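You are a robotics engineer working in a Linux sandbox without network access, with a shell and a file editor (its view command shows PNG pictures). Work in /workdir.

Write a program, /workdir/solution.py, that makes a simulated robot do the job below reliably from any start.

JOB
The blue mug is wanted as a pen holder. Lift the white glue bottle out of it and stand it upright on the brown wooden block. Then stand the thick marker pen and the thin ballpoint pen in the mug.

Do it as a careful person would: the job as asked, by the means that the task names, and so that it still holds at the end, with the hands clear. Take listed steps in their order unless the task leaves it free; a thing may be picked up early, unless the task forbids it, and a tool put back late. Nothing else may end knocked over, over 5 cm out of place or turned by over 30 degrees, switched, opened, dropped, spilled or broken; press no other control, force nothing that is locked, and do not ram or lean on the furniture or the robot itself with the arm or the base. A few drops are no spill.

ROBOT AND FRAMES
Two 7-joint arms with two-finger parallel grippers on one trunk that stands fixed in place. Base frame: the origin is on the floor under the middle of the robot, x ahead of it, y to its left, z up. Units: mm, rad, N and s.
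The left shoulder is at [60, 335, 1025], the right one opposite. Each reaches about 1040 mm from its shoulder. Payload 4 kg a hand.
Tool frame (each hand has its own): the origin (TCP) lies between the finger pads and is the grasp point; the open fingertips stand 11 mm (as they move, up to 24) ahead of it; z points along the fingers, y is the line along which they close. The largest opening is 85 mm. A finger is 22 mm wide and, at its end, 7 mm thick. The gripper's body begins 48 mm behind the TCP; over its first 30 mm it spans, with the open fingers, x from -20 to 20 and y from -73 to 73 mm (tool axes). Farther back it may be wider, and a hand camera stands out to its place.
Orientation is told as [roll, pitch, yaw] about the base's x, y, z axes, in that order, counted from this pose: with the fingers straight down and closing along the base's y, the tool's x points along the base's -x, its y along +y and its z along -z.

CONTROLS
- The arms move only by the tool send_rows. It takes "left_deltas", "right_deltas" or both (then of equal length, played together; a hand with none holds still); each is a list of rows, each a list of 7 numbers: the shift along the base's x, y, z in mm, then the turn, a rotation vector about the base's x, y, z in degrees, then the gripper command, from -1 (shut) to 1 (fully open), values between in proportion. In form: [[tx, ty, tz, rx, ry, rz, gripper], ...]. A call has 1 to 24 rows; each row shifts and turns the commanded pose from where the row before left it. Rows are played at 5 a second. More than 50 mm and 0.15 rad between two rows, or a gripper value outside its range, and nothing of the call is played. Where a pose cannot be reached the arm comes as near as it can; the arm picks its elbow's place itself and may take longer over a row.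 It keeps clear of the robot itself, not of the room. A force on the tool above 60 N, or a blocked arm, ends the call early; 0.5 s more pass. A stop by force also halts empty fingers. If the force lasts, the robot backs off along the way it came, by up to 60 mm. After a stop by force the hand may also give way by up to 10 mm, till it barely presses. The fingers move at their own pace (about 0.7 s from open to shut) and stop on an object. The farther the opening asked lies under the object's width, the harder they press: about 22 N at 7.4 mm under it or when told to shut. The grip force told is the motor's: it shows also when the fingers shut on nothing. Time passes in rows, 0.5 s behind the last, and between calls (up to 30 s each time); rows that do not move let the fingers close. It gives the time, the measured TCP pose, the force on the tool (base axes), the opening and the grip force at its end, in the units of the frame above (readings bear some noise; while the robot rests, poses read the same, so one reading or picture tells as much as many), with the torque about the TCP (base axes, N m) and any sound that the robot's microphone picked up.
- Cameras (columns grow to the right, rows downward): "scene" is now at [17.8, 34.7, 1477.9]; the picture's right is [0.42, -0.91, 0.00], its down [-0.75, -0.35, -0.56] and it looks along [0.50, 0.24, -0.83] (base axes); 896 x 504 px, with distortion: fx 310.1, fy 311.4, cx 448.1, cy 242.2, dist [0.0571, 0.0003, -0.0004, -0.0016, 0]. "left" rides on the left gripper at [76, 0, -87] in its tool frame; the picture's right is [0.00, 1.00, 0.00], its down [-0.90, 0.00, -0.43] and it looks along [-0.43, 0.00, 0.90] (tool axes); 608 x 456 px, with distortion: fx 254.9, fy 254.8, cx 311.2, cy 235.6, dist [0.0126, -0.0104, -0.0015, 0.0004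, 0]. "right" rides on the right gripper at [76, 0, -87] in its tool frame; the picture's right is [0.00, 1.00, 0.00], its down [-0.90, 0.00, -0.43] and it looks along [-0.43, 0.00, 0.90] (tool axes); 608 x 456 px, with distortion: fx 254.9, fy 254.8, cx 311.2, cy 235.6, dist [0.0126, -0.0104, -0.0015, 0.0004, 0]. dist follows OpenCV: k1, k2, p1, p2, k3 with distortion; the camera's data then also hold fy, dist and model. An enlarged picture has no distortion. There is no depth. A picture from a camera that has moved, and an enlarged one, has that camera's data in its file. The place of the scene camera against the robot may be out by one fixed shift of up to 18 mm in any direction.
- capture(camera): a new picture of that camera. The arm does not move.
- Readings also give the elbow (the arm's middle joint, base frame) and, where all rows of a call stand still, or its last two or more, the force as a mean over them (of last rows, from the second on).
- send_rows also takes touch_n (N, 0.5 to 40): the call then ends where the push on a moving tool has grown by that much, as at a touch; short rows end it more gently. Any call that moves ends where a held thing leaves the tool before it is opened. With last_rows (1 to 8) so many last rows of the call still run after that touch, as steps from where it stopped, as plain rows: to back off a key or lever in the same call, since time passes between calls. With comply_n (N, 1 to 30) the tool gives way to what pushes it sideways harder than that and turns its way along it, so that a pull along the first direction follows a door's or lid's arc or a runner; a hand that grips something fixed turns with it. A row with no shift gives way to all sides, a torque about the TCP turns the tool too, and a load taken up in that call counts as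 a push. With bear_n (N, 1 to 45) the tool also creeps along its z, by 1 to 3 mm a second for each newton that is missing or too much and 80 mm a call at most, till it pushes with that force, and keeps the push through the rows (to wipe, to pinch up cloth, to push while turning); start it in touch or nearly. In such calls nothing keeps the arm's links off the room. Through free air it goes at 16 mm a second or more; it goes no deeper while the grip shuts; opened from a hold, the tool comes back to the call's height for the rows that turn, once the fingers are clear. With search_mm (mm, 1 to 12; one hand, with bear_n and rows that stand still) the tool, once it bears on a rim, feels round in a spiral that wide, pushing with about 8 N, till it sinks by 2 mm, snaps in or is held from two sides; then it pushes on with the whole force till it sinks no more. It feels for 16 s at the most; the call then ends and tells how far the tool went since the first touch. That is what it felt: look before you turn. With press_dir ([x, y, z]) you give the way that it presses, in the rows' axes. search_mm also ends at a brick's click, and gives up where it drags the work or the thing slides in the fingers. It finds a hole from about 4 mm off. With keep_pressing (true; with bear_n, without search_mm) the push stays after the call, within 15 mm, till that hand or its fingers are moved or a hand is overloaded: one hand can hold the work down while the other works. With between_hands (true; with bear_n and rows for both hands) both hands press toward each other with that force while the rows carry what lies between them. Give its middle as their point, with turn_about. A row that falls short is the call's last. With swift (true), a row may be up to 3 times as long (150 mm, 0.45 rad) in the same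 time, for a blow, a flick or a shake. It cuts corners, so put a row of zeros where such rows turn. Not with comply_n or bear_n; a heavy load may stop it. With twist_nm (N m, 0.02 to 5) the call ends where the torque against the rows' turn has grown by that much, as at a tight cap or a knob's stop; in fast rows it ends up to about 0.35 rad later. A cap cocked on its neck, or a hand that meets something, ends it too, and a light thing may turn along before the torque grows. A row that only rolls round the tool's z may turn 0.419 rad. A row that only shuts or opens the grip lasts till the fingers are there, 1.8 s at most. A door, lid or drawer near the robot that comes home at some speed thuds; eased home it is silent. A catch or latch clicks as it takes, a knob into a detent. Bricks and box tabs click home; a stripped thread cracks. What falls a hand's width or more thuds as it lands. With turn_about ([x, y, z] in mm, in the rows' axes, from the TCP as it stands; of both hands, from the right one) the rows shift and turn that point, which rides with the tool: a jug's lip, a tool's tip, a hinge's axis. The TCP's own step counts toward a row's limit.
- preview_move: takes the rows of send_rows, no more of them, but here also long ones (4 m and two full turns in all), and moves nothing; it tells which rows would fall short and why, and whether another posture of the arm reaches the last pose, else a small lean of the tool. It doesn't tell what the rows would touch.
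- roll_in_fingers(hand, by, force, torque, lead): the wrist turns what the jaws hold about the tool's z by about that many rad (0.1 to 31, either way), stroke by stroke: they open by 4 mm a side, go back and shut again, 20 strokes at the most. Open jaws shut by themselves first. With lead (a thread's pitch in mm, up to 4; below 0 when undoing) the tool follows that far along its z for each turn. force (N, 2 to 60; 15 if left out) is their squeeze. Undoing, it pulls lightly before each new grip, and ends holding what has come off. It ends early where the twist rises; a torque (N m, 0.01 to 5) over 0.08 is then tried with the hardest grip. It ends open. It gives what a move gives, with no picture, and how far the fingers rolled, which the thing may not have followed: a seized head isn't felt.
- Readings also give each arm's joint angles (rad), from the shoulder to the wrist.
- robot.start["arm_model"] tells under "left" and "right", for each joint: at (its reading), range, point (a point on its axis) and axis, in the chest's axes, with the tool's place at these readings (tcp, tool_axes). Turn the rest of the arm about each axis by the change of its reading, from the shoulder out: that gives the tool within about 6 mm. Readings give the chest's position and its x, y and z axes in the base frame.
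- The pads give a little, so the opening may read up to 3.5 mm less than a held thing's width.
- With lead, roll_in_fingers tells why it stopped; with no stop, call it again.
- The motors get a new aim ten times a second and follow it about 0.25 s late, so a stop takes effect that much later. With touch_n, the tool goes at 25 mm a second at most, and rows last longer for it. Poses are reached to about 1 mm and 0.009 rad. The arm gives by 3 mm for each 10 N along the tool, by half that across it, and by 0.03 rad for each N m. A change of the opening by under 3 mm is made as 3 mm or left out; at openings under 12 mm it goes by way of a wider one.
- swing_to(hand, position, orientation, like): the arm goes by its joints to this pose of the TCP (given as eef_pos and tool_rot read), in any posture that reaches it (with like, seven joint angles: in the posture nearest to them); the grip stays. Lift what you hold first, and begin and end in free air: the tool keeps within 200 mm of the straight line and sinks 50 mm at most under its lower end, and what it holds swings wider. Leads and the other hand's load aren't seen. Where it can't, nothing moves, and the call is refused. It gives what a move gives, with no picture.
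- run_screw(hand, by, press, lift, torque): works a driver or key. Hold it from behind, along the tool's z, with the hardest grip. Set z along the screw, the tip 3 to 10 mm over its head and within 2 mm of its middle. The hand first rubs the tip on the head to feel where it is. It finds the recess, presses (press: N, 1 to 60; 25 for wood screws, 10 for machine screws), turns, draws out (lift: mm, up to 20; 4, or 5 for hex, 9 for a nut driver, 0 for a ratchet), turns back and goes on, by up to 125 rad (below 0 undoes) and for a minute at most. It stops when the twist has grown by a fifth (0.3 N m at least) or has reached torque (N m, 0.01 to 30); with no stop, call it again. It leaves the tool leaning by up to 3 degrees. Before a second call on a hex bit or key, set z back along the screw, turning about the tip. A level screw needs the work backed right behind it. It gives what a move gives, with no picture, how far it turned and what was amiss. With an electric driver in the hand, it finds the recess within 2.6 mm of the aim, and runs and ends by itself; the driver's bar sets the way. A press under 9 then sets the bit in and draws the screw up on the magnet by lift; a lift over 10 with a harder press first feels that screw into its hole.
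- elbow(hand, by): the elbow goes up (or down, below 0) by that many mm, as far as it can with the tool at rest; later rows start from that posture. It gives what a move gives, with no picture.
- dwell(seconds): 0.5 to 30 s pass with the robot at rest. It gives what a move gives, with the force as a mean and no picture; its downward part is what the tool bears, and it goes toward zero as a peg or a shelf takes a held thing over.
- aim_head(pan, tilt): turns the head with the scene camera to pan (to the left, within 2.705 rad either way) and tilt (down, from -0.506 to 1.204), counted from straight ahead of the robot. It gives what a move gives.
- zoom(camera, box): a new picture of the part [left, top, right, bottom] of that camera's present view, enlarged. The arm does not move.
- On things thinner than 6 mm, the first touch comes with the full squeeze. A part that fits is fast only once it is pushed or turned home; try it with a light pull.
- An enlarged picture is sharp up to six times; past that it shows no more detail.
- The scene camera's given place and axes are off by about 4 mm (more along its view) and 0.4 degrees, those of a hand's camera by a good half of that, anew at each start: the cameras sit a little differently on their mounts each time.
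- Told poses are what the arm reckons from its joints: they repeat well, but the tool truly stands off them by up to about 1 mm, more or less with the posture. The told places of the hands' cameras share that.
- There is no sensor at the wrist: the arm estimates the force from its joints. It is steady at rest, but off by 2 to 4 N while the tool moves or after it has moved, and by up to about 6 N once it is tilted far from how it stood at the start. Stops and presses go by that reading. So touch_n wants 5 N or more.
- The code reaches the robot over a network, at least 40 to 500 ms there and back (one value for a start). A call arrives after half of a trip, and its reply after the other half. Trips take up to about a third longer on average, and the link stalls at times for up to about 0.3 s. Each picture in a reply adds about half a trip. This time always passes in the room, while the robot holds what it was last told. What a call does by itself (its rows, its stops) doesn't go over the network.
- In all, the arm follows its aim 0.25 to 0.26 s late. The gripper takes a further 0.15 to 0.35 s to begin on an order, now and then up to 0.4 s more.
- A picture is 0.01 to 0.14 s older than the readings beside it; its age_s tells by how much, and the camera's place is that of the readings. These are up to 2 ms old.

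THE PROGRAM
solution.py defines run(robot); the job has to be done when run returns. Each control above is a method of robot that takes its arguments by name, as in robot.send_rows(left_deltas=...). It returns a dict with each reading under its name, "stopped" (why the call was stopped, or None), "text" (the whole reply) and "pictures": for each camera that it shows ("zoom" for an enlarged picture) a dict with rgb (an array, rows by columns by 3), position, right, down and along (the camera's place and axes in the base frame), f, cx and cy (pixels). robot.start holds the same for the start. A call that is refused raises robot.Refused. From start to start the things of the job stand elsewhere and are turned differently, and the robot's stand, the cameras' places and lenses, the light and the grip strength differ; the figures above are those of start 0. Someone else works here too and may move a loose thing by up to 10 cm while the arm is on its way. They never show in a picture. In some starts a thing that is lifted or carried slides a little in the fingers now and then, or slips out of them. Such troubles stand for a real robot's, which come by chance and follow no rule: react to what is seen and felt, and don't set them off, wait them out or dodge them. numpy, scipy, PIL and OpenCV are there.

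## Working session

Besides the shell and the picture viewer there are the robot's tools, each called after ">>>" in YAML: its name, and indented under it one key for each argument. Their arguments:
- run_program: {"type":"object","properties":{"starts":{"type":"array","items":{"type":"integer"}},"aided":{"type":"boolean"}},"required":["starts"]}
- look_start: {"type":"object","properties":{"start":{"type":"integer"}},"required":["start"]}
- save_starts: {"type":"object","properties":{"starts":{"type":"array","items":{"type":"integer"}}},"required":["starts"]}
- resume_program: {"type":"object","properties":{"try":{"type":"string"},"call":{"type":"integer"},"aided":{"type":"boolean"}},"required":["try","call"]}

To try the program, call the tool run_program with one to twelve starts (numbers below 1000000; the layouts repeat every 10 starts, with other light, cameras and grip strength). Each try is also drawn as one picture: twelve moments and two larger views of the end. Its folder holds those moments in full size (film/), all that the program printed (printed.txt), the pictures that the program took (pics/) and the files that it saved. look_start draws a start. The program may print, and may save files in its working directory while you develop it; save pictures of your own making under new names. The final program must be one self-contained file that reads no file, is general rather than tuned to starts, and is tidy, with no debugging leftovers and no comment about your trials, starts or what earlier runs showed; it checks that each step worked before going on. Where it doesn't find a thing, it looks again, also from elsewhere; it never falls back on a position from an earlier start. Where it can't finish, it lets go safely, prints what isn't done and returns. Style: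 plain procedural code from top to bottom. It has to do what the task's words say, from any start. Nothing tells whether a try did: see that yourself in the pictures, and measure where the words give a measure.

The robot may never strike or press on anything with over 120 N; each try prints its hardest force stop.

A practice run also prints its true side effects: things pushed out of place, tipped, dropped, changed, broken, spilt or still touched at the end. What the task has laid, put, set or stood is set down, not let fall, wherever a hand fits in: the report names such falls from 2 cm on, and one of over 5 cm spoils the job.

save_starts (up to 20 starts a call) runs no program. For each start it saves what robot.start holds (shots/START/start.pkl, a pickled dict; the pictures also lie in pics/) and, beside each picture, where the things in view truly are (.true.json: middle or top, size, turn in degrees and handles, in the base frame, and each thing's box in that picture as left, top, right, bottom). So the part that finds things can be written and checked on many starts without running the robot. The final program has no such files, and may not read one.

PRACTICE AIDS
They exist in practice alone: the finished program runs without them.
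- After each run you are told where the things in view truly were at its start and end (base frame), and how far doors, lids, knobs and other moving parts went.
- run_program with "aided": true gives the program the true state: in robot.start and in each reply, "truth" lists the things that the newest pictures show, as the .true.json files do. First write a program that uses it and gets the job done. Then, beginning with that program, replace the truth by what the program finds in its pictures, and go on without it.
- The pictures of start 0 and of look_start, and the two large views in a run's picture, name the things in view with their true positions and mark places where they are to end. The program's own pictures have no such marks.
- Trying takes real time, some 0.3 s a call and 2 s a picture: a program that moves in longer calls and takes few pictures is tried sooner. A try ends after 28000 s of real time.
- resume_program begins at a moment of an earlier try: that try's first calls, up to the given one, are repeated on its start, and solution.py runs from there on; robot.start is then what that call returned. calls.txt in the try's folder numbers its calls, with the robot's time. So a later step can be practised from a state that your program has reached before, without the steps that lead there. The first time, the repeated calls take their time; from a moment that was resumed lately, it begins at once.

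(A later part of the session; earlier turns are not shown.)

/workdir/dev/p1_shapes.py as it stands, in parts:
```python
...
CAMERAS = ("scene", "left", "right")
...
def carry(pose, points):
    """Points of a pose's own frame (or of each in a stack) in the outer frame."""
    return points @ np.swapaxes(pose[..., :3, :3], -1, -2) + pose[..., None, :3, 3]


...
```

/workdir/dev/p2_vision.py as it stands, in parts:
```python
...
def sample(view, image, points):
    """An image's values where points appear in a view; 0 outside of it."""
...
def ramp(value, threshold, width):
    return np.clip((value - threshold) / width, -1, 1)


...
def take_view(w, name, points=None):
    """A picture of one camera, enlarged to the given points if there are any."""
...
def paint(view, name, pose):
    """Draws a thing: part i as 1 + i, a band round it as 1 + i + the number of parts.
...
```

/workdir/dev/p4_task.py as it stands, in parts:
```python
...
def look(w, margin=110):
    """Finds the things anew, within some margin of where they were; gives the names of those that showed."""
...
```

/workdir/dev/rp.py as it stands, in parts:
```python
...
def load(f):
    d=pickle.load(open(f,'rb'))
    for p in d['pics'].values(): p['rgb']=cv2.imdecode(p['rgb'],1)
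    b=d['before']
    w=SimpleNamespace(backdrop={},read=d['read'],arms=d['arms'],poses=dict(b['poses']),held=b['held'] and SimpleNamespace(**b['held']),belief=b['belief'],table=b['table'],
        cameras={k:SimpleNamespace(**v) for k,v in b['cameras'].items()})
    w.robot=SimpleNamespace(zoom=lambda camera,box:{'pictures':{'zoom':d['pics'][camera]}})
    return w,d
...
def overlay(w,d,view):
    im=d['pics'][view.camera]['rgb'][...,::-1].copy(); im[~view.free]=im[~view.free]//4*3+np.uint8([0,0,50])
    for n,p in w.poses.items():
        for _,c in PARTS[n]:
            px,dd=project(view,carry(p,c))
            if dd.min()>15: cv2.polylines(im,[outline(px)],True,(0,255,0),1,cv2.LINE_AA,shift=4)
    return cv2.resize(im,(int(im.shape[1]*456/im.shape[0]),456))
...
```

```bash
cd /workdir; cat dev/p4_task.py; cat dev/log.py; cat dev/build.sh dev/sh.sh dev/re2.py dev/rp.py
```

```text
# ---------------------------------------------------------------- looking

def look(w, margin=110):
    """Finds the things anew, within some margin of where they were; gives the names of those that showed."""
    if holding(w):
        w.poses[w.held.name] = tool_frame(w, w.held.hand) @ w.held.grip
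    zone = box(ZONE_X, ZONE_Y, (w.table, w.table + 150))
    around = np.vstack([on_axis(pose, LENGTH.get(name, 0) / 2) + turned((-40, margin), (100, 60), sides=8)
                        for name, pose in w.poses.items()])
    w.views = [take_view(w, name, zone if name == "scene" else around) for name in CAMERAS]
    if w.held and not in_mug(w, w.held.name, w.poses[w.held.name]):
        find_held(w, w.views)
    loose = [name for name in PARTS if not (w.held and name == w.held.name) and find(w, name, w.views)]
    align_cameras(w, w.views, [name for name in loose if is_level(w.poses[name])])
    return set(loose)


def from_elsewhere(w):
    """Yields with both hands at their posts, then with each of them at each of its lookouts."""
    yield
    for lookout in LOOKOUTS:
        for hand in HANDS:
            follow(w, hand, [in_reach(w, hand, mirrored(hand, lookout))], 30)
            try:
                yield
            finally:
                follow(w, hand, [mirrored(hand, POST)], 30)


def survey(w):
    """Looks the bench over, from more places if need be; gives the names of the things that showed."""
    for hand in HANDS:
        park(w, hand)
    seen = look(w, 110 if len(w.poses) == len(PARTS) else 250)
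    map_clutter(w, w.views)
    for name in seen - w.backdrop.keys():
        w.backdrop[name] = evidence_for(w, name, w.views, hide_itself=True)
    if len(seen) < len(PARTS):
        for _ in from_elsewhere(w):
            seen |= look(w, 350)
            if len(seen) == len(PARTS):
                break
    return seen


def is_done(w, name):
    """Whether a thing stands where the job wants it."""
    pose = w.poses[name]
    if name in PENS:
        return in_mug(w, name, pose)
    foot = within(w.poses["block"], pose[:3, 3])
    return pose[2, 2] > 0.99 and abs(foot[0]) < 30 and abs(foot[1]) < 17


# ---------------------------------------------------------------- taking and setting down

def close_in(w, needed, planner):
    """Brings a hand by stages to where its last step begins, looking and planning anew after each."""
    plan, was_holding = None, holding(w)
    for _ in range(8):
        previous, plan = plan, None
        for option in planner(previous):
            hand, here = option.hand, tool_pose(w, option.hand)
            w.arms[hand].opening = option.opening
            if apart(here, option.near) < 20:
                return option
            way_down = shaft(w, hand, option.near, np.arange(0, 300, 10))
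            if apart(way_down, here).min() < 30:
                way = list(way_down[apart(way_down, here).argmin()::-1])
            else:
                way = route(w, hand, option.near)
                if apart(way[-1], option.near) < 40:
                    way.append(option.near)
            if can_follow(w, hand, [*way, option.near, option.goal]):
                plan = option
                break
        if plan is None:
            return None
        follow(w, hand, way, 20 if w.held else 30)
        if holding(w) != was_holding or not (needed <= look(w) or needed <= look(w, 350)):
            return None
    return None


def lower(w, plan, beyond=0):
    """Goes the last step of a plan, feeling for a touch; gives how far above the goal it ended."""
    way = unit((plan.goal - plan.near)[:3])
    if follow(w, plan.hand, [plan.near], 8) and follow(w, plan.hand, [shifted(plan.goal, -12 * way)], 4, touch_n=8):
        follow(w, plan.hand, [shifted(plan.goal, beyond * way)], 1, touch_n=6)
    return (tool_pose(w, plan.hand) - plan.goal)[2]


def take(w, name):
    """Grips a thing and lifts it clear; tells whether the hand holds it."""
    plan = close_in(w, {name}, lambda previous: grips(w, name, previous))
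    if plan is None:
        return False
    hand = plan.hand
    if plan.lying:
        # The fingertips feel for the bench, then rise by what they will advance in shutting.
        advance = (fingertip(plan.width) - fingertip(plan.opening)) * np.cos(np.radians(plan.goal[5]))
        height = lower(w, plan, beyond=advance + 6) + advance + 1.4
        arrived = height < 4.5
        if arrived:
            follow(w, hand, [shifted(plan.goal, (height if w.read["stopped"] else 0) * UP)], 2)
    else:
        arrived = lower(w, plan) < 3
    if not arrived or abs(set_opening(w, hand, 0) - plan.width) > 4.5:
        set_opening(w, hand, plan.opening)
        follow(w, hand, [plan.near], 8)
        return False
    w.held = as_held(w, name, plan, tool_frame(w, hand))
    lift = MUG_HEIGHT - MUG_FLOOR + HEADROOM if in_mug(w, name, w.poses[name]) else 70
    follow(w, hand, shaft(w, hand, tool_pose(w, hand), np.linspace(10, lift, 6)), 8)
    if holding(w):
        look(w)
    return holding(w)


def let_go(w, opening, clear):
    hand, name = w.held.hand, w.held.name
    w.poses[name], w.held = tool_frame(w, hand) @ w.held.grip, None
    set_opening(w, hand, opening)
    follow(w, hand, [clear], 6)


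def set_down(w, target):
    """Sets the held thing down on or in its target (None: on the bench) and lets go once it is there."""
    for _ in range(4):
        plan = holding(w) and close_in(w, {target} - {None}, lambda previous: placings(w, w.held, target, previous))
        if not plan:
            return
        aimed_at = w.poses.get(target)
        gap = lower(w, plan, beyond=0 if target == "mug" else 20) + plan.gap
        borne = gap < 16 and (target == "mug" or w.read["stopped"])
        if not holding(w):
            return
        if borne and target:
            borne = target in look(w) and displacement(target, aimed_at, w.poses[target]) < 10 and is_done(w, w.held.name)
        if borne:
            let_go(w, plan.release, plan.clear + tool_pose(w, plan.hand) - plan.goal)
            return
        follow(w, plan.hand, [plan.near], 8)
        look(w)


def put_aside(w):
    """Gets rid of a held thing gently: on a free spot of the bench, else on what is right under it."""
    set_down(w, None)
    if holding(w):
        hand, here = w.held.hand, tool_pose(w, w.held.hand)
        follow(w, hand, [shifted(here, (w.table - here[2]) * UP)], 2, touch_n=6)
        if holding(w):
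            let_go(w, min(OPEN, w.held.width + 20), here)


# ---------------------------------------------------------------- the job

def set_up(robot):
    """All that the program knows at the start."""
    start = robot.start
    w = SimpleNamespace(robot=robot, read=start, arms={}, cameras={}, poses={}, backdrop={}, held=None)
    chest = frame(start["chest position"], np.transpose(start["chest axes"]))
    for hand in HANDS:
        model = start["arm_model"][hand]
        shoulder, elbow, wrist, tcp = carry(chest, np.array(model["point"][1::2] + [model["tcp"]]))
        upper, fore, length = np.linalg.norm([elbow - shoulder, wrist - elbow, tcp - wrist], axis=1)
        heading = bearing(wrist - shoulder) + np.degrees(model["axis"][6][2] * model["at"][6])
        w.arms[hand] = SimpleNamespace(shoulder=shoulder, upper=upper, fore=fore, hand=length,
                                       heading=heading, opening=OPEN)
    for name, picture in start["pictures"].items():
        w.cameras[name] = SimpleNamespace(
            size=np.array(picture["rgb"].shape[1::-1]), f=picture["f"], centre=np.array([picture["cx"], picture["cy"]]),
            error=np.eye(4), wood=np.float32([0.03, -0.12, 5]))
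    return w


def run(robot):
    w = set_up(robot)
    robot.aim_head(pan=0.0, tilt=0.78)
    for hand in HANDS:
        follow(w, hand, [mirrored(hand, POST)], 30)
    if not any(find_bench(w, [take_view(w, name) for name in CAMERAS]) for _ in from_elsewhere(w)):
        print("Not done: the mug is not to be seen, so nothing was moved.")
        return

    tries = dict.fromkeys(TARGET, 0)
    while True:
        seen = survey(w)
        left = [name for name, target in TARGET.items() if not ({name, target} <= seen and is_done(w, name))]
        if not left:
            print("Done: the glue bottle stands on the block, and both pens stand in the mug.")
            return
        name = left[0]
        if tries[name] == 6 or not {name, TARGET[name]} <= seen:
            print("Not done:", ", ".join(f"the {name} to the {TARGET[name]}" for name in left))
            return
        tries[name] += 1
        if take(w, name):
            set_down(w, TARGET[name])
        if holding(w):
            put_aside(w)


# ======== DEV LOGGING (not part of the final program)
import time as _time, pickle as _pickle
np.set_printoptions(precision=1, suppress=True, linewidth=200)
_NM={'mug':'mug','bottle':'glue bottle','block':'burnishing block','marker':'marker pen','ballpoint':'ballpoint pen'}
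_D=SimpleNamespace(n=0,truth={},rgb={},t0=_time.time(),fits={})
class _R:
    def __init__(s,r): s.r=r; s.start=r.start; s.Refused=r.Refused
    def __getattr__(s,k):
        f=getattr(s.r,k)
        def g(**kw):
            r=f(**kw)
            if k=='zoom':
                _D.rgb[kw['camera']]=r['pictures']['zoom']
                _D.truth.update({t['name']:t for t in r.get('truth') or []})
            elif k=='send_rows':
                h='left' if 'left_deltas' in kw else 'right'; w=_D.w; old=w.read; w.read=r; p=tool_pose(w,h); w.read=old
                ex={a:b for a,b in r.items() if a not in('text','truth','pictures','t','chest position','chest axes','head pan, tilt','stopped') and not a.startswith(('left_','right_','left joints','right joints','stopped')) and b is not None}
                print(f"   t{r['t']:.0f} {h[0]} n{len(kw[h+'_deltas'])} {p.round(0).astype(int).tolist()} w{r[h+'_grip_width']} F{r[h+'_ft_force']} q{np.round(r[h+'_joint angles'],1).tolist()}",('STOP '+r['stopped'][:75]) if r['stopped'] else '',str(ex)[:200] if ex else '')
            elif k=='elbow': print('   elbow',kw,np.round(r[kw['hand']+'_joint angles'],1).tolist(),r['stopped'])
            elif k=='preview_move' and 'every row is in reach' not in r['text']: print('   PREVIEW',r['text'][:300].replace('\n',' '))
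            return r
        return g
_set_up=set_up
def set_up(robot):
    _D.w=_set_up(_R(robot)); return _D.w
def _overlay(w,view):
    im=_D.rgb[view.camera]['rgb'][...,::-1].copy(); im[~view.free]=im[~view.free]//4*3+np.uint8([0,0,50])
    for n,p in w.poses.items():
        for _,c in PARTS[n]:
            px,d=project(view,carry(p,c))
            if d.min()>15: cv2.polylines(im,[outline(px)],True,(0,255,0),1,cv2.LINE_AA,shift=4)
    return cv2.resize(im,(int(im.shape[1]*456/im.shape[0]),456))
_look=look
def look(w,whole=110):
    _D.truth={}; t0=_time.process_time()
    before=dict(poses=dict(w.poses),held=w.held and dict(vars(w.held)),belief=w.belief,table=w.table,cameras={k:dict(vars(v)) for k,v in w.cameras.items()})
    seen=_look(w,whole); _D.n+=1; s=''
    for n in PARTS:
        if n not in w.poses: s+=f' {n[:3]}:NONE'; continue
        p=w.poses[n]; fit=judge(evidence_for(w,n,w.views),n,p); c=on_axis(p,LENGTH[n]/2) if n in LENGTH else p[:3,3]
        s+=f" | {n[:3]}{'' if n in seen else ' held' if w.held and w.held.name==n else ' UNSEEN'} m{fit.match:.2f} s{fit.shown:.1f}"
        old=before['poses'].get(n)
        if old is None or displacement(n,old,p)>6: s+=f" @{c.round().astype(int).tolist()} y{bearing(p[:3,2] if n in PENS else p[:3,0]):.0f} e{np.degrees(np.arcsin(np.clip(p[2,2],-1,1))):.0f}"
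        t=_D.truth.get(_NM[n])
        if t:
            if n=='mug': c=carry(p,np.array([[19.,0,47]]))[0]
            if n=='block': c=c+11*UP
            s+=f" d{(c-t['centre']).round().astype(int).tolist()}".replace(', ',',')
    print(f"LOOK{_D.n} tb{w.table:.1f} cpu{_time.process_time()-t0:.1f}",s)
    if w.held: print('   grip foot',on_axis(w.held.grip,w.held.foot),'top',on_axis(w.held.grip,LENGTH[w.held.name]-w.held.foot),'axis',(w.held.grip[:3,2]*57.3))
    cv2.imwrite(f'look{_D.n:02d}.jpg',np.hstack([_overlay(w,v) for v in w.views]),[1,80])
    _pickle.dump(dict(before=before,after=dict(w.poses),read={k:v for k,v in w.read.items() if k!='pictures'},arms=w.arms,truth=_D.truth,whole=whole,
        pics={k:dict(v,rgb=cv2.imencode('.png',v['rgb'])[1]) for k,v in _D.rgb.items()}),open(f'look{_D.n:02d}.pkl','wb'))
    return seen
_fb=find_bench
def find_bench(w,views):
    r=_fb(w,views); print('BENCH',r,w.table)
    _pickle.dump(dict(before=dict(poses={},held=None,belief=None,table=0,cameras={k:dict(vars(v),error=np.eye(4),wood=np.float32([0.03,-0.12,5])) for k,v in w.cameras.items()}),read={k:v for k,v in w.read.items() if k!='pictures'},arms=w.arms,truth=_D.truth,
        pics={k:dict(v,rgb=cv2.imencode('.png',v['rgb'])[1]) for k,v in _D.rgb.items()}),open(f'look00.pkl','wb'))
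    return r
_close_in=close_in
def close_in(w,needed,planner):
    def pl(previous):
        t0=_time.process_time()
        for o in planner(previous):
            print(f"  plan {o.hand} cost{o.cost:.2f} goal{o.goal.round().astype(int).tolist()}",getattr(o,'key',''),getattr(o,'numbers',''),f'cpu{_time.process_time()-t0:.1f}'); yield o
    print('CLOSE_IN',needed,w.held and w.held.name)
    r=_close_in(w,needed,pl)
    if r is None: print('  NO PLAN')
    return r
_run=run
def run(robot):
    _run(robot); print('real',round(_time.time()-_D.t0),'cpu',round(_time.process_time()))
#!/bin/bash
cd /workdir
python - "$1" <<'PY'
import sys
parts=[open(f'dev/{n}.py').read().strip('\n') for n in ('p1_shapes','p2_vision','p3_motion','p4_task')]
s='\n\n\n'.join(parts)+'\n'
open('dev/clean.py','w').write(s)
open('solution.py','w').write(s+(open('dev/log.py').read() if sys.argv[1]=='log' else ''))
PY
python -m py_compile solution.py && wc -l solution.py
#!/bin/bash
# usage: sh.sh dir from to  (line range)
sed -n "$2,$3p" runs/$1/printed.txt | sed -e 's/, /,/g' -e 's/stopped in row \([0-9]*\) ([a-z]* hand): the force on the tool changed.*/touch \1/' -e 's/ F\[[^]]*\]//' | cut -c1-260
# replays the looks of a run in sequence with the present vision code
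exec(open('dev/rp.py').read())
run=sys.argv[1]; last=int(sys.argv[2]) if len(sys.argv)>2 else 999; quiet=len(sys.argv)>3
w,d=load(f'runs/{run}/look00.pkl'); print(run,find_bench(w,[take_view(w,c) for c in CAMERAS]),round(w.table,1))
for k,f in enumerate(sorted(glob.glob(f'runs/{run}/look*.pkl'))[1:last+1]):
    v,d=load(f); w.read,w.arms,w.robot=v.read,v.arms,v.robot
    if w.held and not v.held and v.poses.get(w.held.name) is not None: w.poses[w.held.name]=v.poses[w.held.name]
    if w.held and not v.held and w.held.name not in v.poses: del w.poses[w.held.name]
    if not (w.held and v.held): w.held=v.held
    seen=look(w)
    if k==0:
        for n in seen: w.backdrop[n]=evidence_for(w,n,w.views,hide_itself=True)
    r=report(w,d,seen); parts=r.split(' | ')
    if quiet:
        def bad(p):
            m=p.split(' d[')
            return ('UNSEEN' in p and not 's0.0' in p) or 'held' in p or (len(m)>1 and max(abs(int(x)) for x in m[1][:-1].split(','))>4)
        parts=[p for p in parts[1:] if bad(p)]
        if parts: print(k+1,' | '.join(parts),f'e{np.degrees(np.arcsin(w.poses[w.held.name][2,2].clip(-1,1))):.0f}' if w.held else '')
    else: print(k+1,r)
import pickle,glob,time,sys,json,copy
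exec(open('dev/clean.py').read())
np.set_printoptions(precision=1,suppress=True,linewidth=220)
NM={'mug':'mug','bottle':'glue bottle','block':'burnishing block','marker':'marker pen','ballpoint':'ballpoint pen'}
def load(f):
    d=pickle.load(open(f,'rb'))
    for p in d['pics'].values(): p['rgb']=cv2.imdecode(p['rgb'],1)
    b=d['before']
    w=SimpleNamespace(backdrop={},read=d['read'],arms=d['arms'],poses=dict(b['poses']),held=b['held'] and SimpleNamespace(**b['held']),belief=b['belief'],table=b['table'],
        cameras={k:SimpleNamespace(**v) for k,v in b['cameras'].items()})
    w.robot=SimpleNamespace(zoom=lambda camera,box:{'pictures':{'zoom':d['pics'][camera]}})
    return w,d
def true_pose(w,n,t):
    tb,w.table=w.table,765.; c=np.array(t['centre'][:2]); a=np.radians(t['yaw'])
    if n=='mug': c=c-18*np.array([np.cos(a),np.sin(a)])
    p=resting_pose(w,n,n in PENS,[*c,a*60]); w.table=tb
    if n in PENS: p[:2,3]+=c-on_axis(p,LENGTH[n]/2)[:2]
    return p
def overlay(w,d,view):
    im=d['pics'][view.camera]['rgb'][...,::-1].copy(); im[~view.free]=im[~view.free]//4*3+np.uint8([0,0,50])
    for n,p in w.poses.items():
        for _,c in PARTS[n]:
            px,dd=project(view,carry(p,c))
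            if dd.min()>15: cv2.polylines(im,[outline(px)],True,(0,255,0),1,cv2.LINE_AA,shift=4)
    return cv2.resize(im,(int(im.shape[1]*456/im.shape[0]),456))
def report(w,d,seen):
    s=''
    for n in PARTS:
        if n not in w.poses: s+=f' | {n[:3]} NONE'; continue
        p=w.poses[n]; fit=judge(evidence_for(w,n,w.views),n,p); c=on_axis(p,LENGTH[n]/2) if n in LENGTH else p[:3,3]
        s+=f" | {n[:3]}{'' if n in seen else ' held' if w.held and w.held.name==n else ' UNSEEN'} m{fit.match:.2f} s{fit.shown:.1f}"
        t=d['truth'].get(NM[n])
        if t:
            if n=='mug': c=carry(p,np.array([[18.,0,47]]))[0]
            if n=='block': c=c+11*UP
            s+=f" d{(c-t['centre']).round().astype(int).tolist()}".replace(', ',',')
    return f'tb{w.table:.1f}'+s
```

View /workdir/start0/pics/000_scene.png

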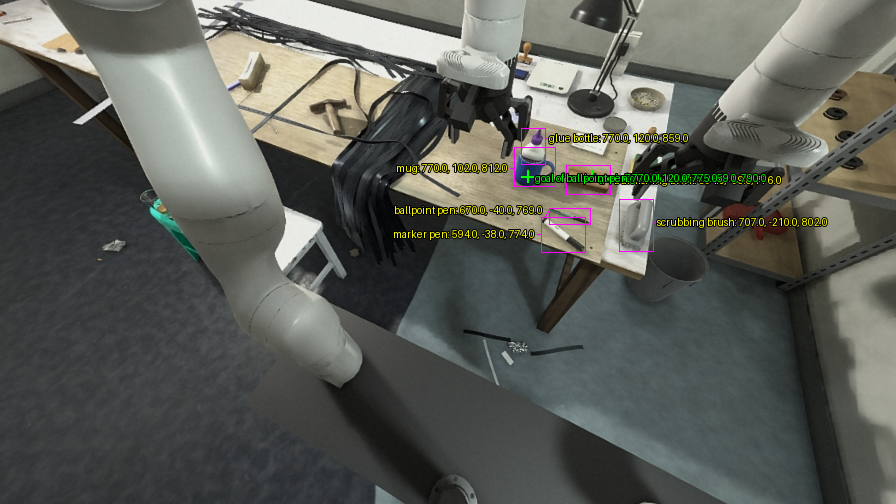

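```bash
cd /workdir; ls runs/012_start41 | head -80; bash dev/build.sh log; python dev/re2.py 012_start41 999 q
```

```text
calls.txt
film
film.png
look00.pkl
look01.jpg
look01.pkl
look02.jpg
look02.pkl
look03.jpg
look03.pkl
look04.jpg
look04.pkl
look05.jpg
look05.pkl
look06.jpg
look06.pkl
look07.jpg
look07.pkl
look08.jpg
look08.pkl
look09.jpg
look09.pkl
look10.jpg
look10.pkl
look11.jpg
look11.pkl
look12.jpg
look12.pkl
look13.jpg
look13.pkl
look14.jpg
look14.pkl
look15.jpg
look15.pkl
look16.jpg
look16.pkl
look17.jpg
look17.pkl
look18.jpg
look18.pkl
look19.jpg
look19.pkl
look20.jpg
look20.pkl
look21.jpg
look21.pkl
look22.jpg
look22.pkl
look23.jpg
look23.pkl
look24.jpg
look24.pkl
look25.jpg
look25.pkl
look26.jpg
look26.pkl
look27.jpg
look27.pkl
look28.jpg
look28.pkl
look29.jpg
look29.pkl
look30.jpg
look30.pkl
look31.jpg
look31.pkl
look32.jpg
look32.pkl
look33.jpg
look33.pkl
look34.jpg
look34.pkl
look35.jpg
look35.pkl
look36.jpg
look36.pkl
look37.jpg
look37.pkl
look38.jpg
look38.pkl
1229 solution.py
012_start41 True 763.3
3 bot held m0.59 s1.5 d[-2,1,-4] e90
4 bot held m0.79 s1.1 d[61,-3,6] e27
5 bot held m0.59 s1.3 d[57,-4,7] | blo UNSEEN m0.30 s1.6 d[2,1,-3] e39
6 bot held m0.70 s1.0 d[53,-2,3] | blo UNSEEN m0.20 s1.0 d[2,1,-3] e41
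7 bot held m0.76 s1.0 d[51,-1,11] e30
8 bot held m0.60 s1.3 d[53,-2,-1] e44
9 bot held m0.72 s1.9 d[-5,1,-2] e39
10 bot held m0.65 s1.3 d[25,-6,-12] e69
11 bot held m0.75 s1.4 d[38,-8,-11] e64
12 bot held m0.74 s1.1 d[40,-9,-2] e52
13 bot held m0.56 s1.4 d[-2,-1,-2] e85
14 bot held m0.54 s1.4 d[-1,-2,-1] e85
15 bot held m0.56 s1.3 d[-1,-1,-2] e85
16 bot held m0.52 s1.3 d[-1,-2,2] e87
17 bot held m0.66 s1.2 d[26,-2,-10] e70
18 bot held m0.54 s1.5 d[-1,-1,-7] e84
19 bot held m0.50 s1.2 d[0,-1,-7] e90
20 bot held m0.54 s1.4 d[0,-1,-7] e84
21 bot held m0.52 s1.4 d[0,0,-6] e89
22 bot held m0.51 s1.3 d[0,-1,-7] e89
23 bot held m0.60 s1.3 d[13,-4,-12] e85
24 bot held m0.59 s1.5 d[0,-2,-7] e85
25 bot held m0.57 s1.4 d[0,-1,-8] e89
26 bot held m0.57 s1.4 d[1,-2,-7] e90
27 bot m0.69 s2.2 d[2,2,-7] 
28 bot m0.69 s2.1 d[1,-1,-7] 
29 bot held m0.52 s1.4 d[1,0,-8] e90
30 bot held m0.52 s1.1 d[2,0,-4] e88
31 mug m0.78 s1.0 d[-14,6,-1] | bot held m0.60 s0.9 d[2,-1,-5] e89
32 mug m0.79 s0.3 d[-3,33,-1] | bot held m0.66 s0.8 d[1,0,-6] | mar UNSEEN m0.46 s0.3 d[-1,-3,-1] e89
38 bal m0.75 s1.2 d[2,-7,0] 
39 mug m0.80 s0.6 d[17,7,-1] | bot m0.42 s2.0 d[2,10,0] | bal m0.71 s0.7 d[0,-5,0] 
40 mug m0.84 s1.1 d[16,6,0] | bot m0.37 s1.8 d[-10,22,0] | mar held m0.64 s1.2 d[-2,-1,0] e-0
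41 mar held m0.63 s1.3 d[2,2,-3] e82
42 bot m0.77 s0.8 d[-75,-88,-88] | blo UNSEEN m-0.06 s0.5 d[3,2,0] | mar held m0.48 s0.8 d[1,2,-4] e81
46 mar UNSEEN m0.48 s0.2 d[-1,1,-2] | bal held m0.57 s1.5 d[0,1,1] e0
47 mar m0.47 s1.2 d[9,4,2] | bal held m0.53 s1.5 d[0,1,1] e-87
48 mar m0.51 s0.9 d[16,1,1] | bal held m0.36 s0.6 d[0,1,1] e-86
```

```bash
cd /workdir; python dev/mont.py my/a.png 1 400 runs/012_start41/look03.jpg runs/012_start41/look04.jpg runs/012_start41/look05.jpg; cat dev/mont.py; bash dev/sh.sh 012_start41 1 40
```

```text
import sys,cv2,numpy as np
out,cols,h=sys.argv[1],int(sys.argv[2]),int(sys.argv[3])
ims=[cv2.imread(f) for f in sys.argv[4:]]
ims=[cv2.resize(i,(int(i.shape[1]*h/i.shape[0]),h),interpolation=cv2.INTER_AREA) for i in ims]
for i,f in zip(ims,sys.argv[4:]): cv2.putText(i,f.split('/')[-1][:-4],(4,14),0,0.45,(0,255,255),1)
rows=[np.hstack(ims[i:i+cols]) for i in range(0,len(ims),cols)]
W=max(r.shape[1] for r in rows)
cv2.imwrite(out,np.vstack([np.pad(r,((0,0),(0,W-r.shape[1]),(0,0))) for r in rows]))
   t7 l n22 [480,341,1079,-50,0,55] w85.1 q[-0.9,0.2,-0.2,2.0,-1.0,1.2,2.1]  
   t12 r n22 [479,-341,1080,50,0,55] w85.1 q[-0.9,0.2,-0.3,2.0,-1.0,1.2,2.1]  
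BENCH True 765.1140763160952
LOOK1 tb761.8 cpu2.9  | mug m0.84 s2.4 d[1,1,-3] | bot m0.85 s2.0 @[820,122,856] y89 e90 d[0,2,-3] | blo m0.92 s2.0 @[869,-78,762] y-21 e90 d[3,1,-3] | mar m0.71 s2.5 @[677,227,771] y-153 e0 d[0,1,-3] | bal m0.69 s2.6 @[720,-39,766] y-89 e0 d[0,1,-3]
CLOSE_IN {'bottle'} None
  plan left cost0.60 goal[815,124,912,-16,0,70] ('left',0)  cpu0.3
   t24 l n16 [814,123,982,-16,0,70] w85.1 q[0.1,0.8,-0.3,1.7,-0.2,-0.5,0.3]  
LOOK2 tb762.4 cpu0.8  | mug m0.80 s1.6 d[2,1,-3] | bot m0.73 s1.5 d[-2,0,-2] | blo m0.88 s1.6 d[2,1,-3] | mar m0.66 s1.7 d[-2,0,-3] | bal m0.60 s1.7 d[-1,1,-2]
  plan left cost0.60 goal[813,122,912,-16,0,70] ('left',0)  cpu0.0
   t26 l n1 [813,122,982,-16,0,70] w85.1 q[0.1,0.8,-0.3,1.7,-0.2,-0.5,0.3]  
   t29 l n10 [813,121,933,-16,0,70] w85.1 q[0.1,0.9,-0.3,1.7,-0.1,-0.7,0.3]  
   t34 l n21 [813,121,912,-16,0,70] w85.1 q[0.1,0.9,-0.3,1.7,-0.1,-0.7,0.3]  
   t36 l n1 [813,121,912,-16,0,70] w29.1 q[0.1,0.9,-0.3,1.7,-0.1,-0.7,0.3]  
   t40 l n15 [813,123,1024,-16,0,70] w29.1 q[0.1,0.7,-0.3,1.7,-0.2,-0.4,0.3]  
LOOK3 tb762.4 cpu1.3  | mug m0.83 s1.6 d[1,1,-3] | bot m0.62 s1.6 @[820,119,961] y95 e87 d[0,-1,-11] | blo m0.88 s1.7 d[2,1,-3] | mar m0.66 s1.7 d[-1,0,-3] | bal m0.58 s1.7 d[0,1,-2]
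   grip foot [-139.7    2.    54.4] top [27.8  2.   3.9] axis [ 54.9   0.  -16.5]
CLOSE_IN {'block'} bottle
  plan left cost1.77 goal[856,-75,926,-2,0,73]  [25.2  0.   0.   0.   0.  -8. ] cpu0.2
   t47 l n11 [857,-77,1033,-2,0,73] w29.1 q[0.8,1.0,0.2,1.0,-1.6,-0.5,1.2]  
LOOK4 tb762.3 cpu2.5  | mug m0.79 s1.0 d[1,1,-3] | bot m0.51 s1.0 @[885,-79,964] y108 e79 d[19,-2,-18] | blo m0.89 s0.7 d[2,2,-3] | mar m0.36 s1.2 @[880,-254,771] y-50 e0 d[203,-480,-3] | bal m0.58 s1.7 d[0,0,-2]
   grip foot [-135.6    1.5   88.9] top [18.6  1.5  6.1] axis [ 50.5   0.  -27.1]
  plan left cost1.12 goal[854,-75,938,-2,0,62]  [25.2  0.   0.   0.   0.  -8. ] cpu0.2
   t53 l n3 [853,-75,1038,-2,0,62] w29.1 q[0.6,1.0,-0.1,0.8,-1.9,-0.7,1.8]  
LOOK5 tb762.4 cpu1.6  | mug m0.81 s1.3 d[1,1,-3] | bot m0.40 s1.2 @[864,-78,970] y108 e85 d[11,-3,-16] | blo m0.58 s1.3 d[2,1,-3] | mar m0.66 s1.9 @[675,226,771] y-153 e0 d[-2,0,-3] | bal m0.57 s1.9 d[0,1,-2]
   grip foot [-135.3    2.    77.3] top [25.3  2.   7.7] axis [ 52.6  -0.  -22.8]
  plan left cost1.08 goal[851,-75,931,-2,0,67]  [25.2  0.   0.   0.   0.  -8. ] cpu0.2
   t58 l n4 [852,-76,976,-1,0,67] w29.1 q[0.7,1.0,0.1,1.0,-1.7,-0.5,1.4]  
LOOK6 tb762.7 cpu2.2  | mug m0.72 s1.0 d[1,2,-2] | bot m0.46 s1.0 @[858,-76,903] y109 e79 d[2,-1,-19] | blo m0.45 s0.8 d[2,2,-2] | mar m0.35 s1.4 @[889,-249,772] y-52 e0 d[212,-475,-2] | bal m0.57 s1.7 d[0,0,-2]
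   grip foot [-149.7   -0.    53.4] top [21.2 -0.  15.6] axis [ 56.    0.  -12.4]
  plan left cost1.05 goal[848,-76,934,-2,0,78]  [25.2  0.   0.   0.   0.  -8. ] cpu0.2
   t64 l n6 [848,-74,1034,-2,0,77] w29.1 q[0.8,1.0,0.3,1.1,-1.4,-0.5,0.9]  
LOOK7 tb763.2 cpu2.1  | mug m0.76 s1.0 d[1,1,-2] | bot m0.53 s1.0 @[886,-76,961] y108 e77 d[24,-1,-23] | blo m0.90 s0.8 d[2,2,-2] | mar m0.34 s1.3 @[882,-250,772] y-50 e0 d[205,-476,-2] | bal m0.56 s1.4 d[0,2,-1]
   grip foot [-141.8    1.    91. ] top [15.8  1.  14.7] axis [ 51.6  -0.  -25. ]
  plan left cost1.09 goal[848,-75,944,-2,0,64]  [25.2  0.   0.   0.   0.  -8. ] cpu0.2
   t69 l n4 [848,-76,1046,-2,0,64] w29.1 q[0.6,1.0,-0.0,0.9,-1.9,-0.6,1.7]  
LOOK8 tb763.2 cpu1.8  | mug m0.84 s1.1 d[1,2,-2] | bot m0.65 s1.3 @[900,-79,993] y103 e47 d[50,-3,-1] | blo m0.37 s1.5 d[2,0,-2] | mar m0.67 s1.7 @[675,227,772] y-153 e0 d[-2,1,-2] | bal m0.56 s1.9 d[-1,0,-1]
   grip foot [-57.4   1.5 150.7] top [  7.4   1.5 -11.8] axis [ 21.2  -0.  -53.2]
  NO PLAN
CLOSE_IN set() bottle
  plan left cost0.59 goal[693,155,916,-12,0,22]  [  4.2   0.    0.  -79.8 153.   -8. ] cpu0.4
```

View /workdir/my/a.png

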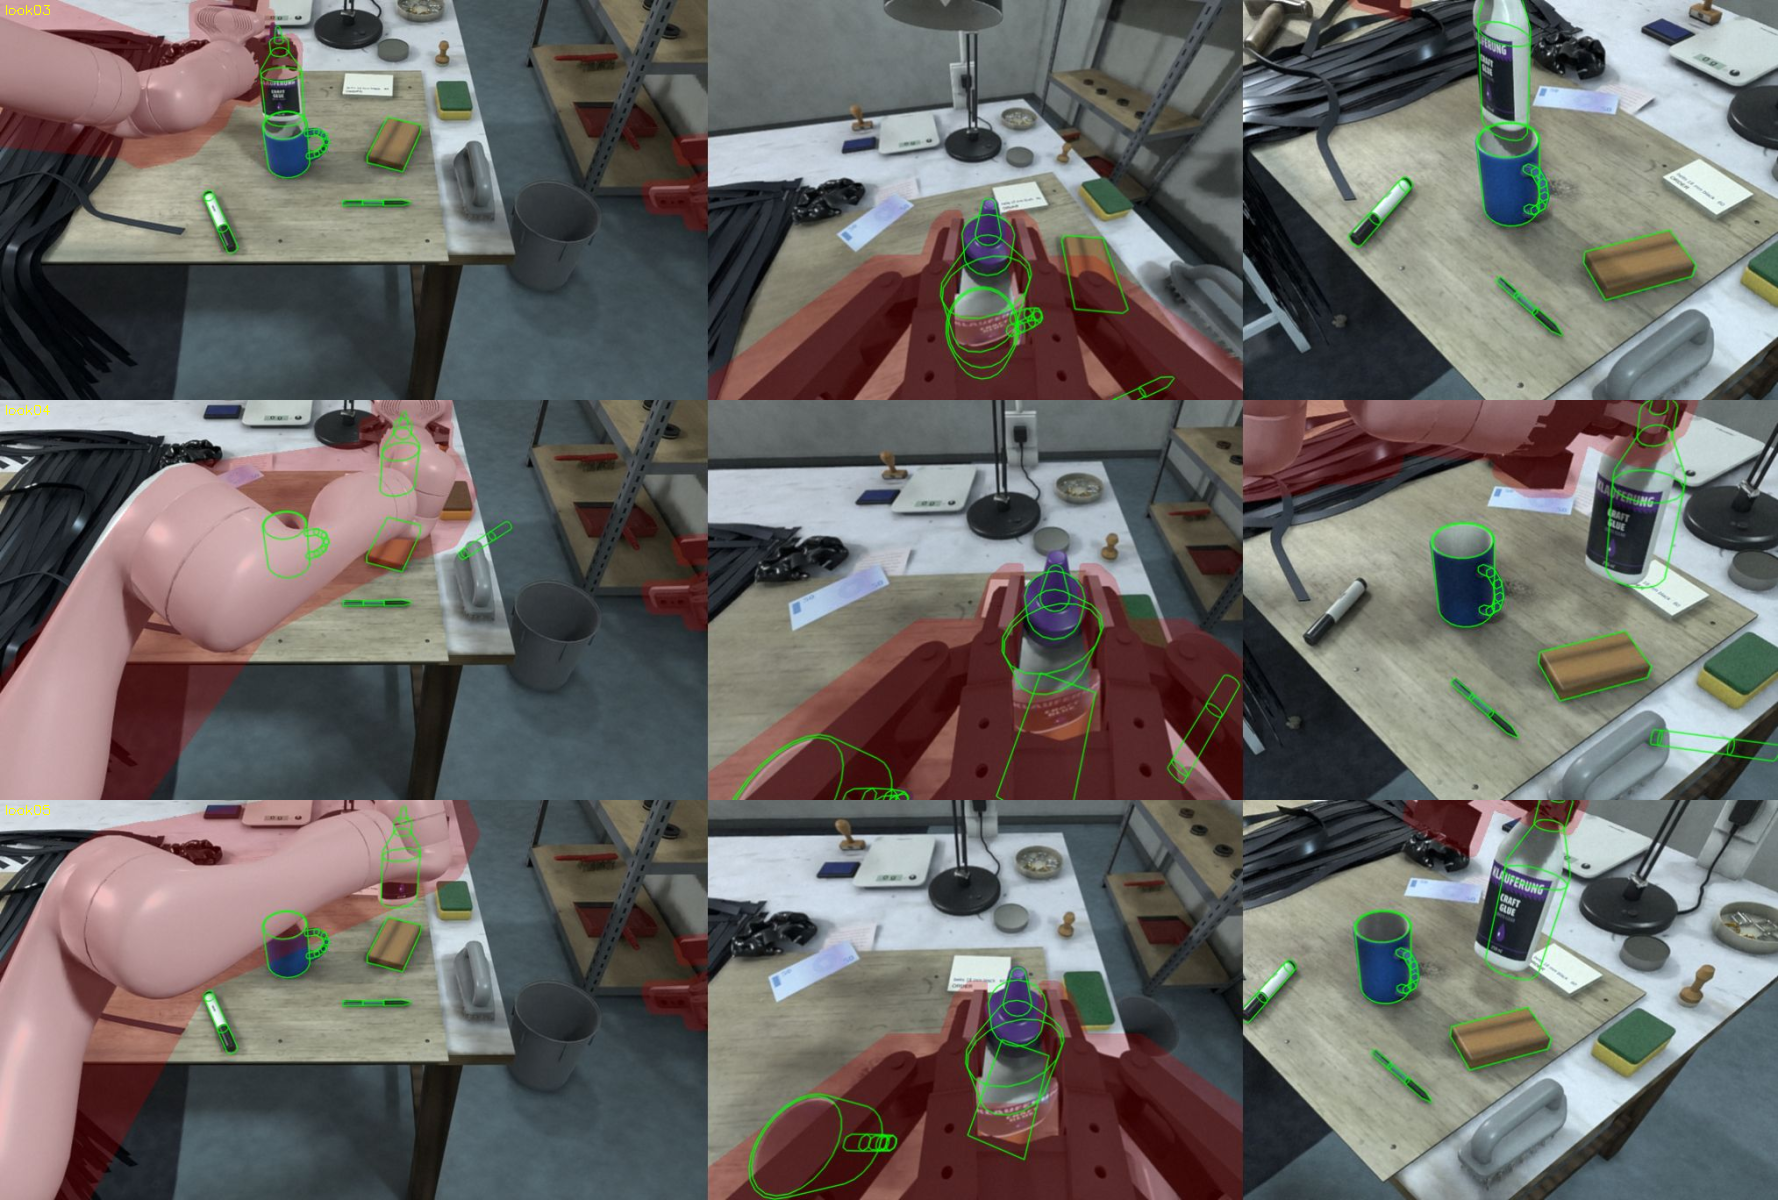

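```bash
cd /workdir; cat > dev/bg.py <<'E'
exec(open('dev/rp.py').read())
run=sys.argv[1]
w,d=load(f'runs/{run}/look01.pkl'); look(w)
back={}
for view in w.views:
    hidden=~view.free
    for name,pose in w.poses.items():
        drawing,window,_=paint(view,name,pose); hidden[window]|=drawing>0
    k=np.ones((3,3),np.uint8)
    lim=np.dstack([cv2.erode(view.tone,k),cv2.dilate(view.tone,k)]); lim[hidden]=0
    back[view.camera]=SimpleNamespace(eye=view.told,f=view.f,centre=view.centre,limits=lim)
rows=[np.hstack([overlay(w,d,v) for v in w.views])]
for k in sys.argv[2:]:
    v,d=load(f'runs/{run}/look{int(k):02d}.pkl')
    ims=[]
    for c in CAMERAS:
        view=take_view(v,c); old=back[c]
        dist=np.linalg.norm(old.eye[:3,3]-view.told[:3,3])
        px=np.dstack(np.indices(view.free.shape)[::-1])
        rays=np.dstack([(px-view.centre)/view.f,np.ones(view.free.shape)])
        lim=sample(old,old.limits,carry(view.told,600*rays))
        diff=np.maximum(lim[...,:3]-view.tone,view.tone-lim[...,3:]).max(2)
        ch=ramp(diff,0.08,0.04)
        ok=lim[...,2]>0
        print(k,c,round(dist,1),np.median((view.tone-(lim[...,:3]+lim[...,3:])/2)[ok&view.free],axis=0)*100)
        im=d['pics'][c]['rgb'][...,::-1].copy(); im[ch<0]=im[ch<0]//3+np.uint8([0,90,0])
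        ims.append(cv2.resize(im,(int(im.shape[1]*456/im.shape[0]),456)))
    rows.append(np.hstack(ims))
W=max(r.shape[1] for r in rows)
cv2.imwrite('my/a.png',cv2.resize(np.vstack([np.pad(r,((0,0),(0,W-r.shape[1]),(0,0))) for r in rows]),None,fx=.75,fy=.75,interpolation=cv2.INTER_AREA))
E
python dev/bg.py 012_start41 4 42 47
```

```text
4 scene 0.1 [ 0. -0.  0.]
4 left 553.7 [ -0.1   0.5 -17.4]
4 right 0.1 [ 0.2 -0.2  4.3]
42 scene 0.0 [ 0.  -0.  -0.1]
42 left 1.7 [  0.3  -0.3 -10.9]
42 right 606.3 [ 2.  -1.2 -5.1]
47 scene 0.0 [0. 0. 0.]
47 left 410.7 [ -0.    0.  -11.3]
47 right 1.8 [-0.   0.1 -0.1]
```

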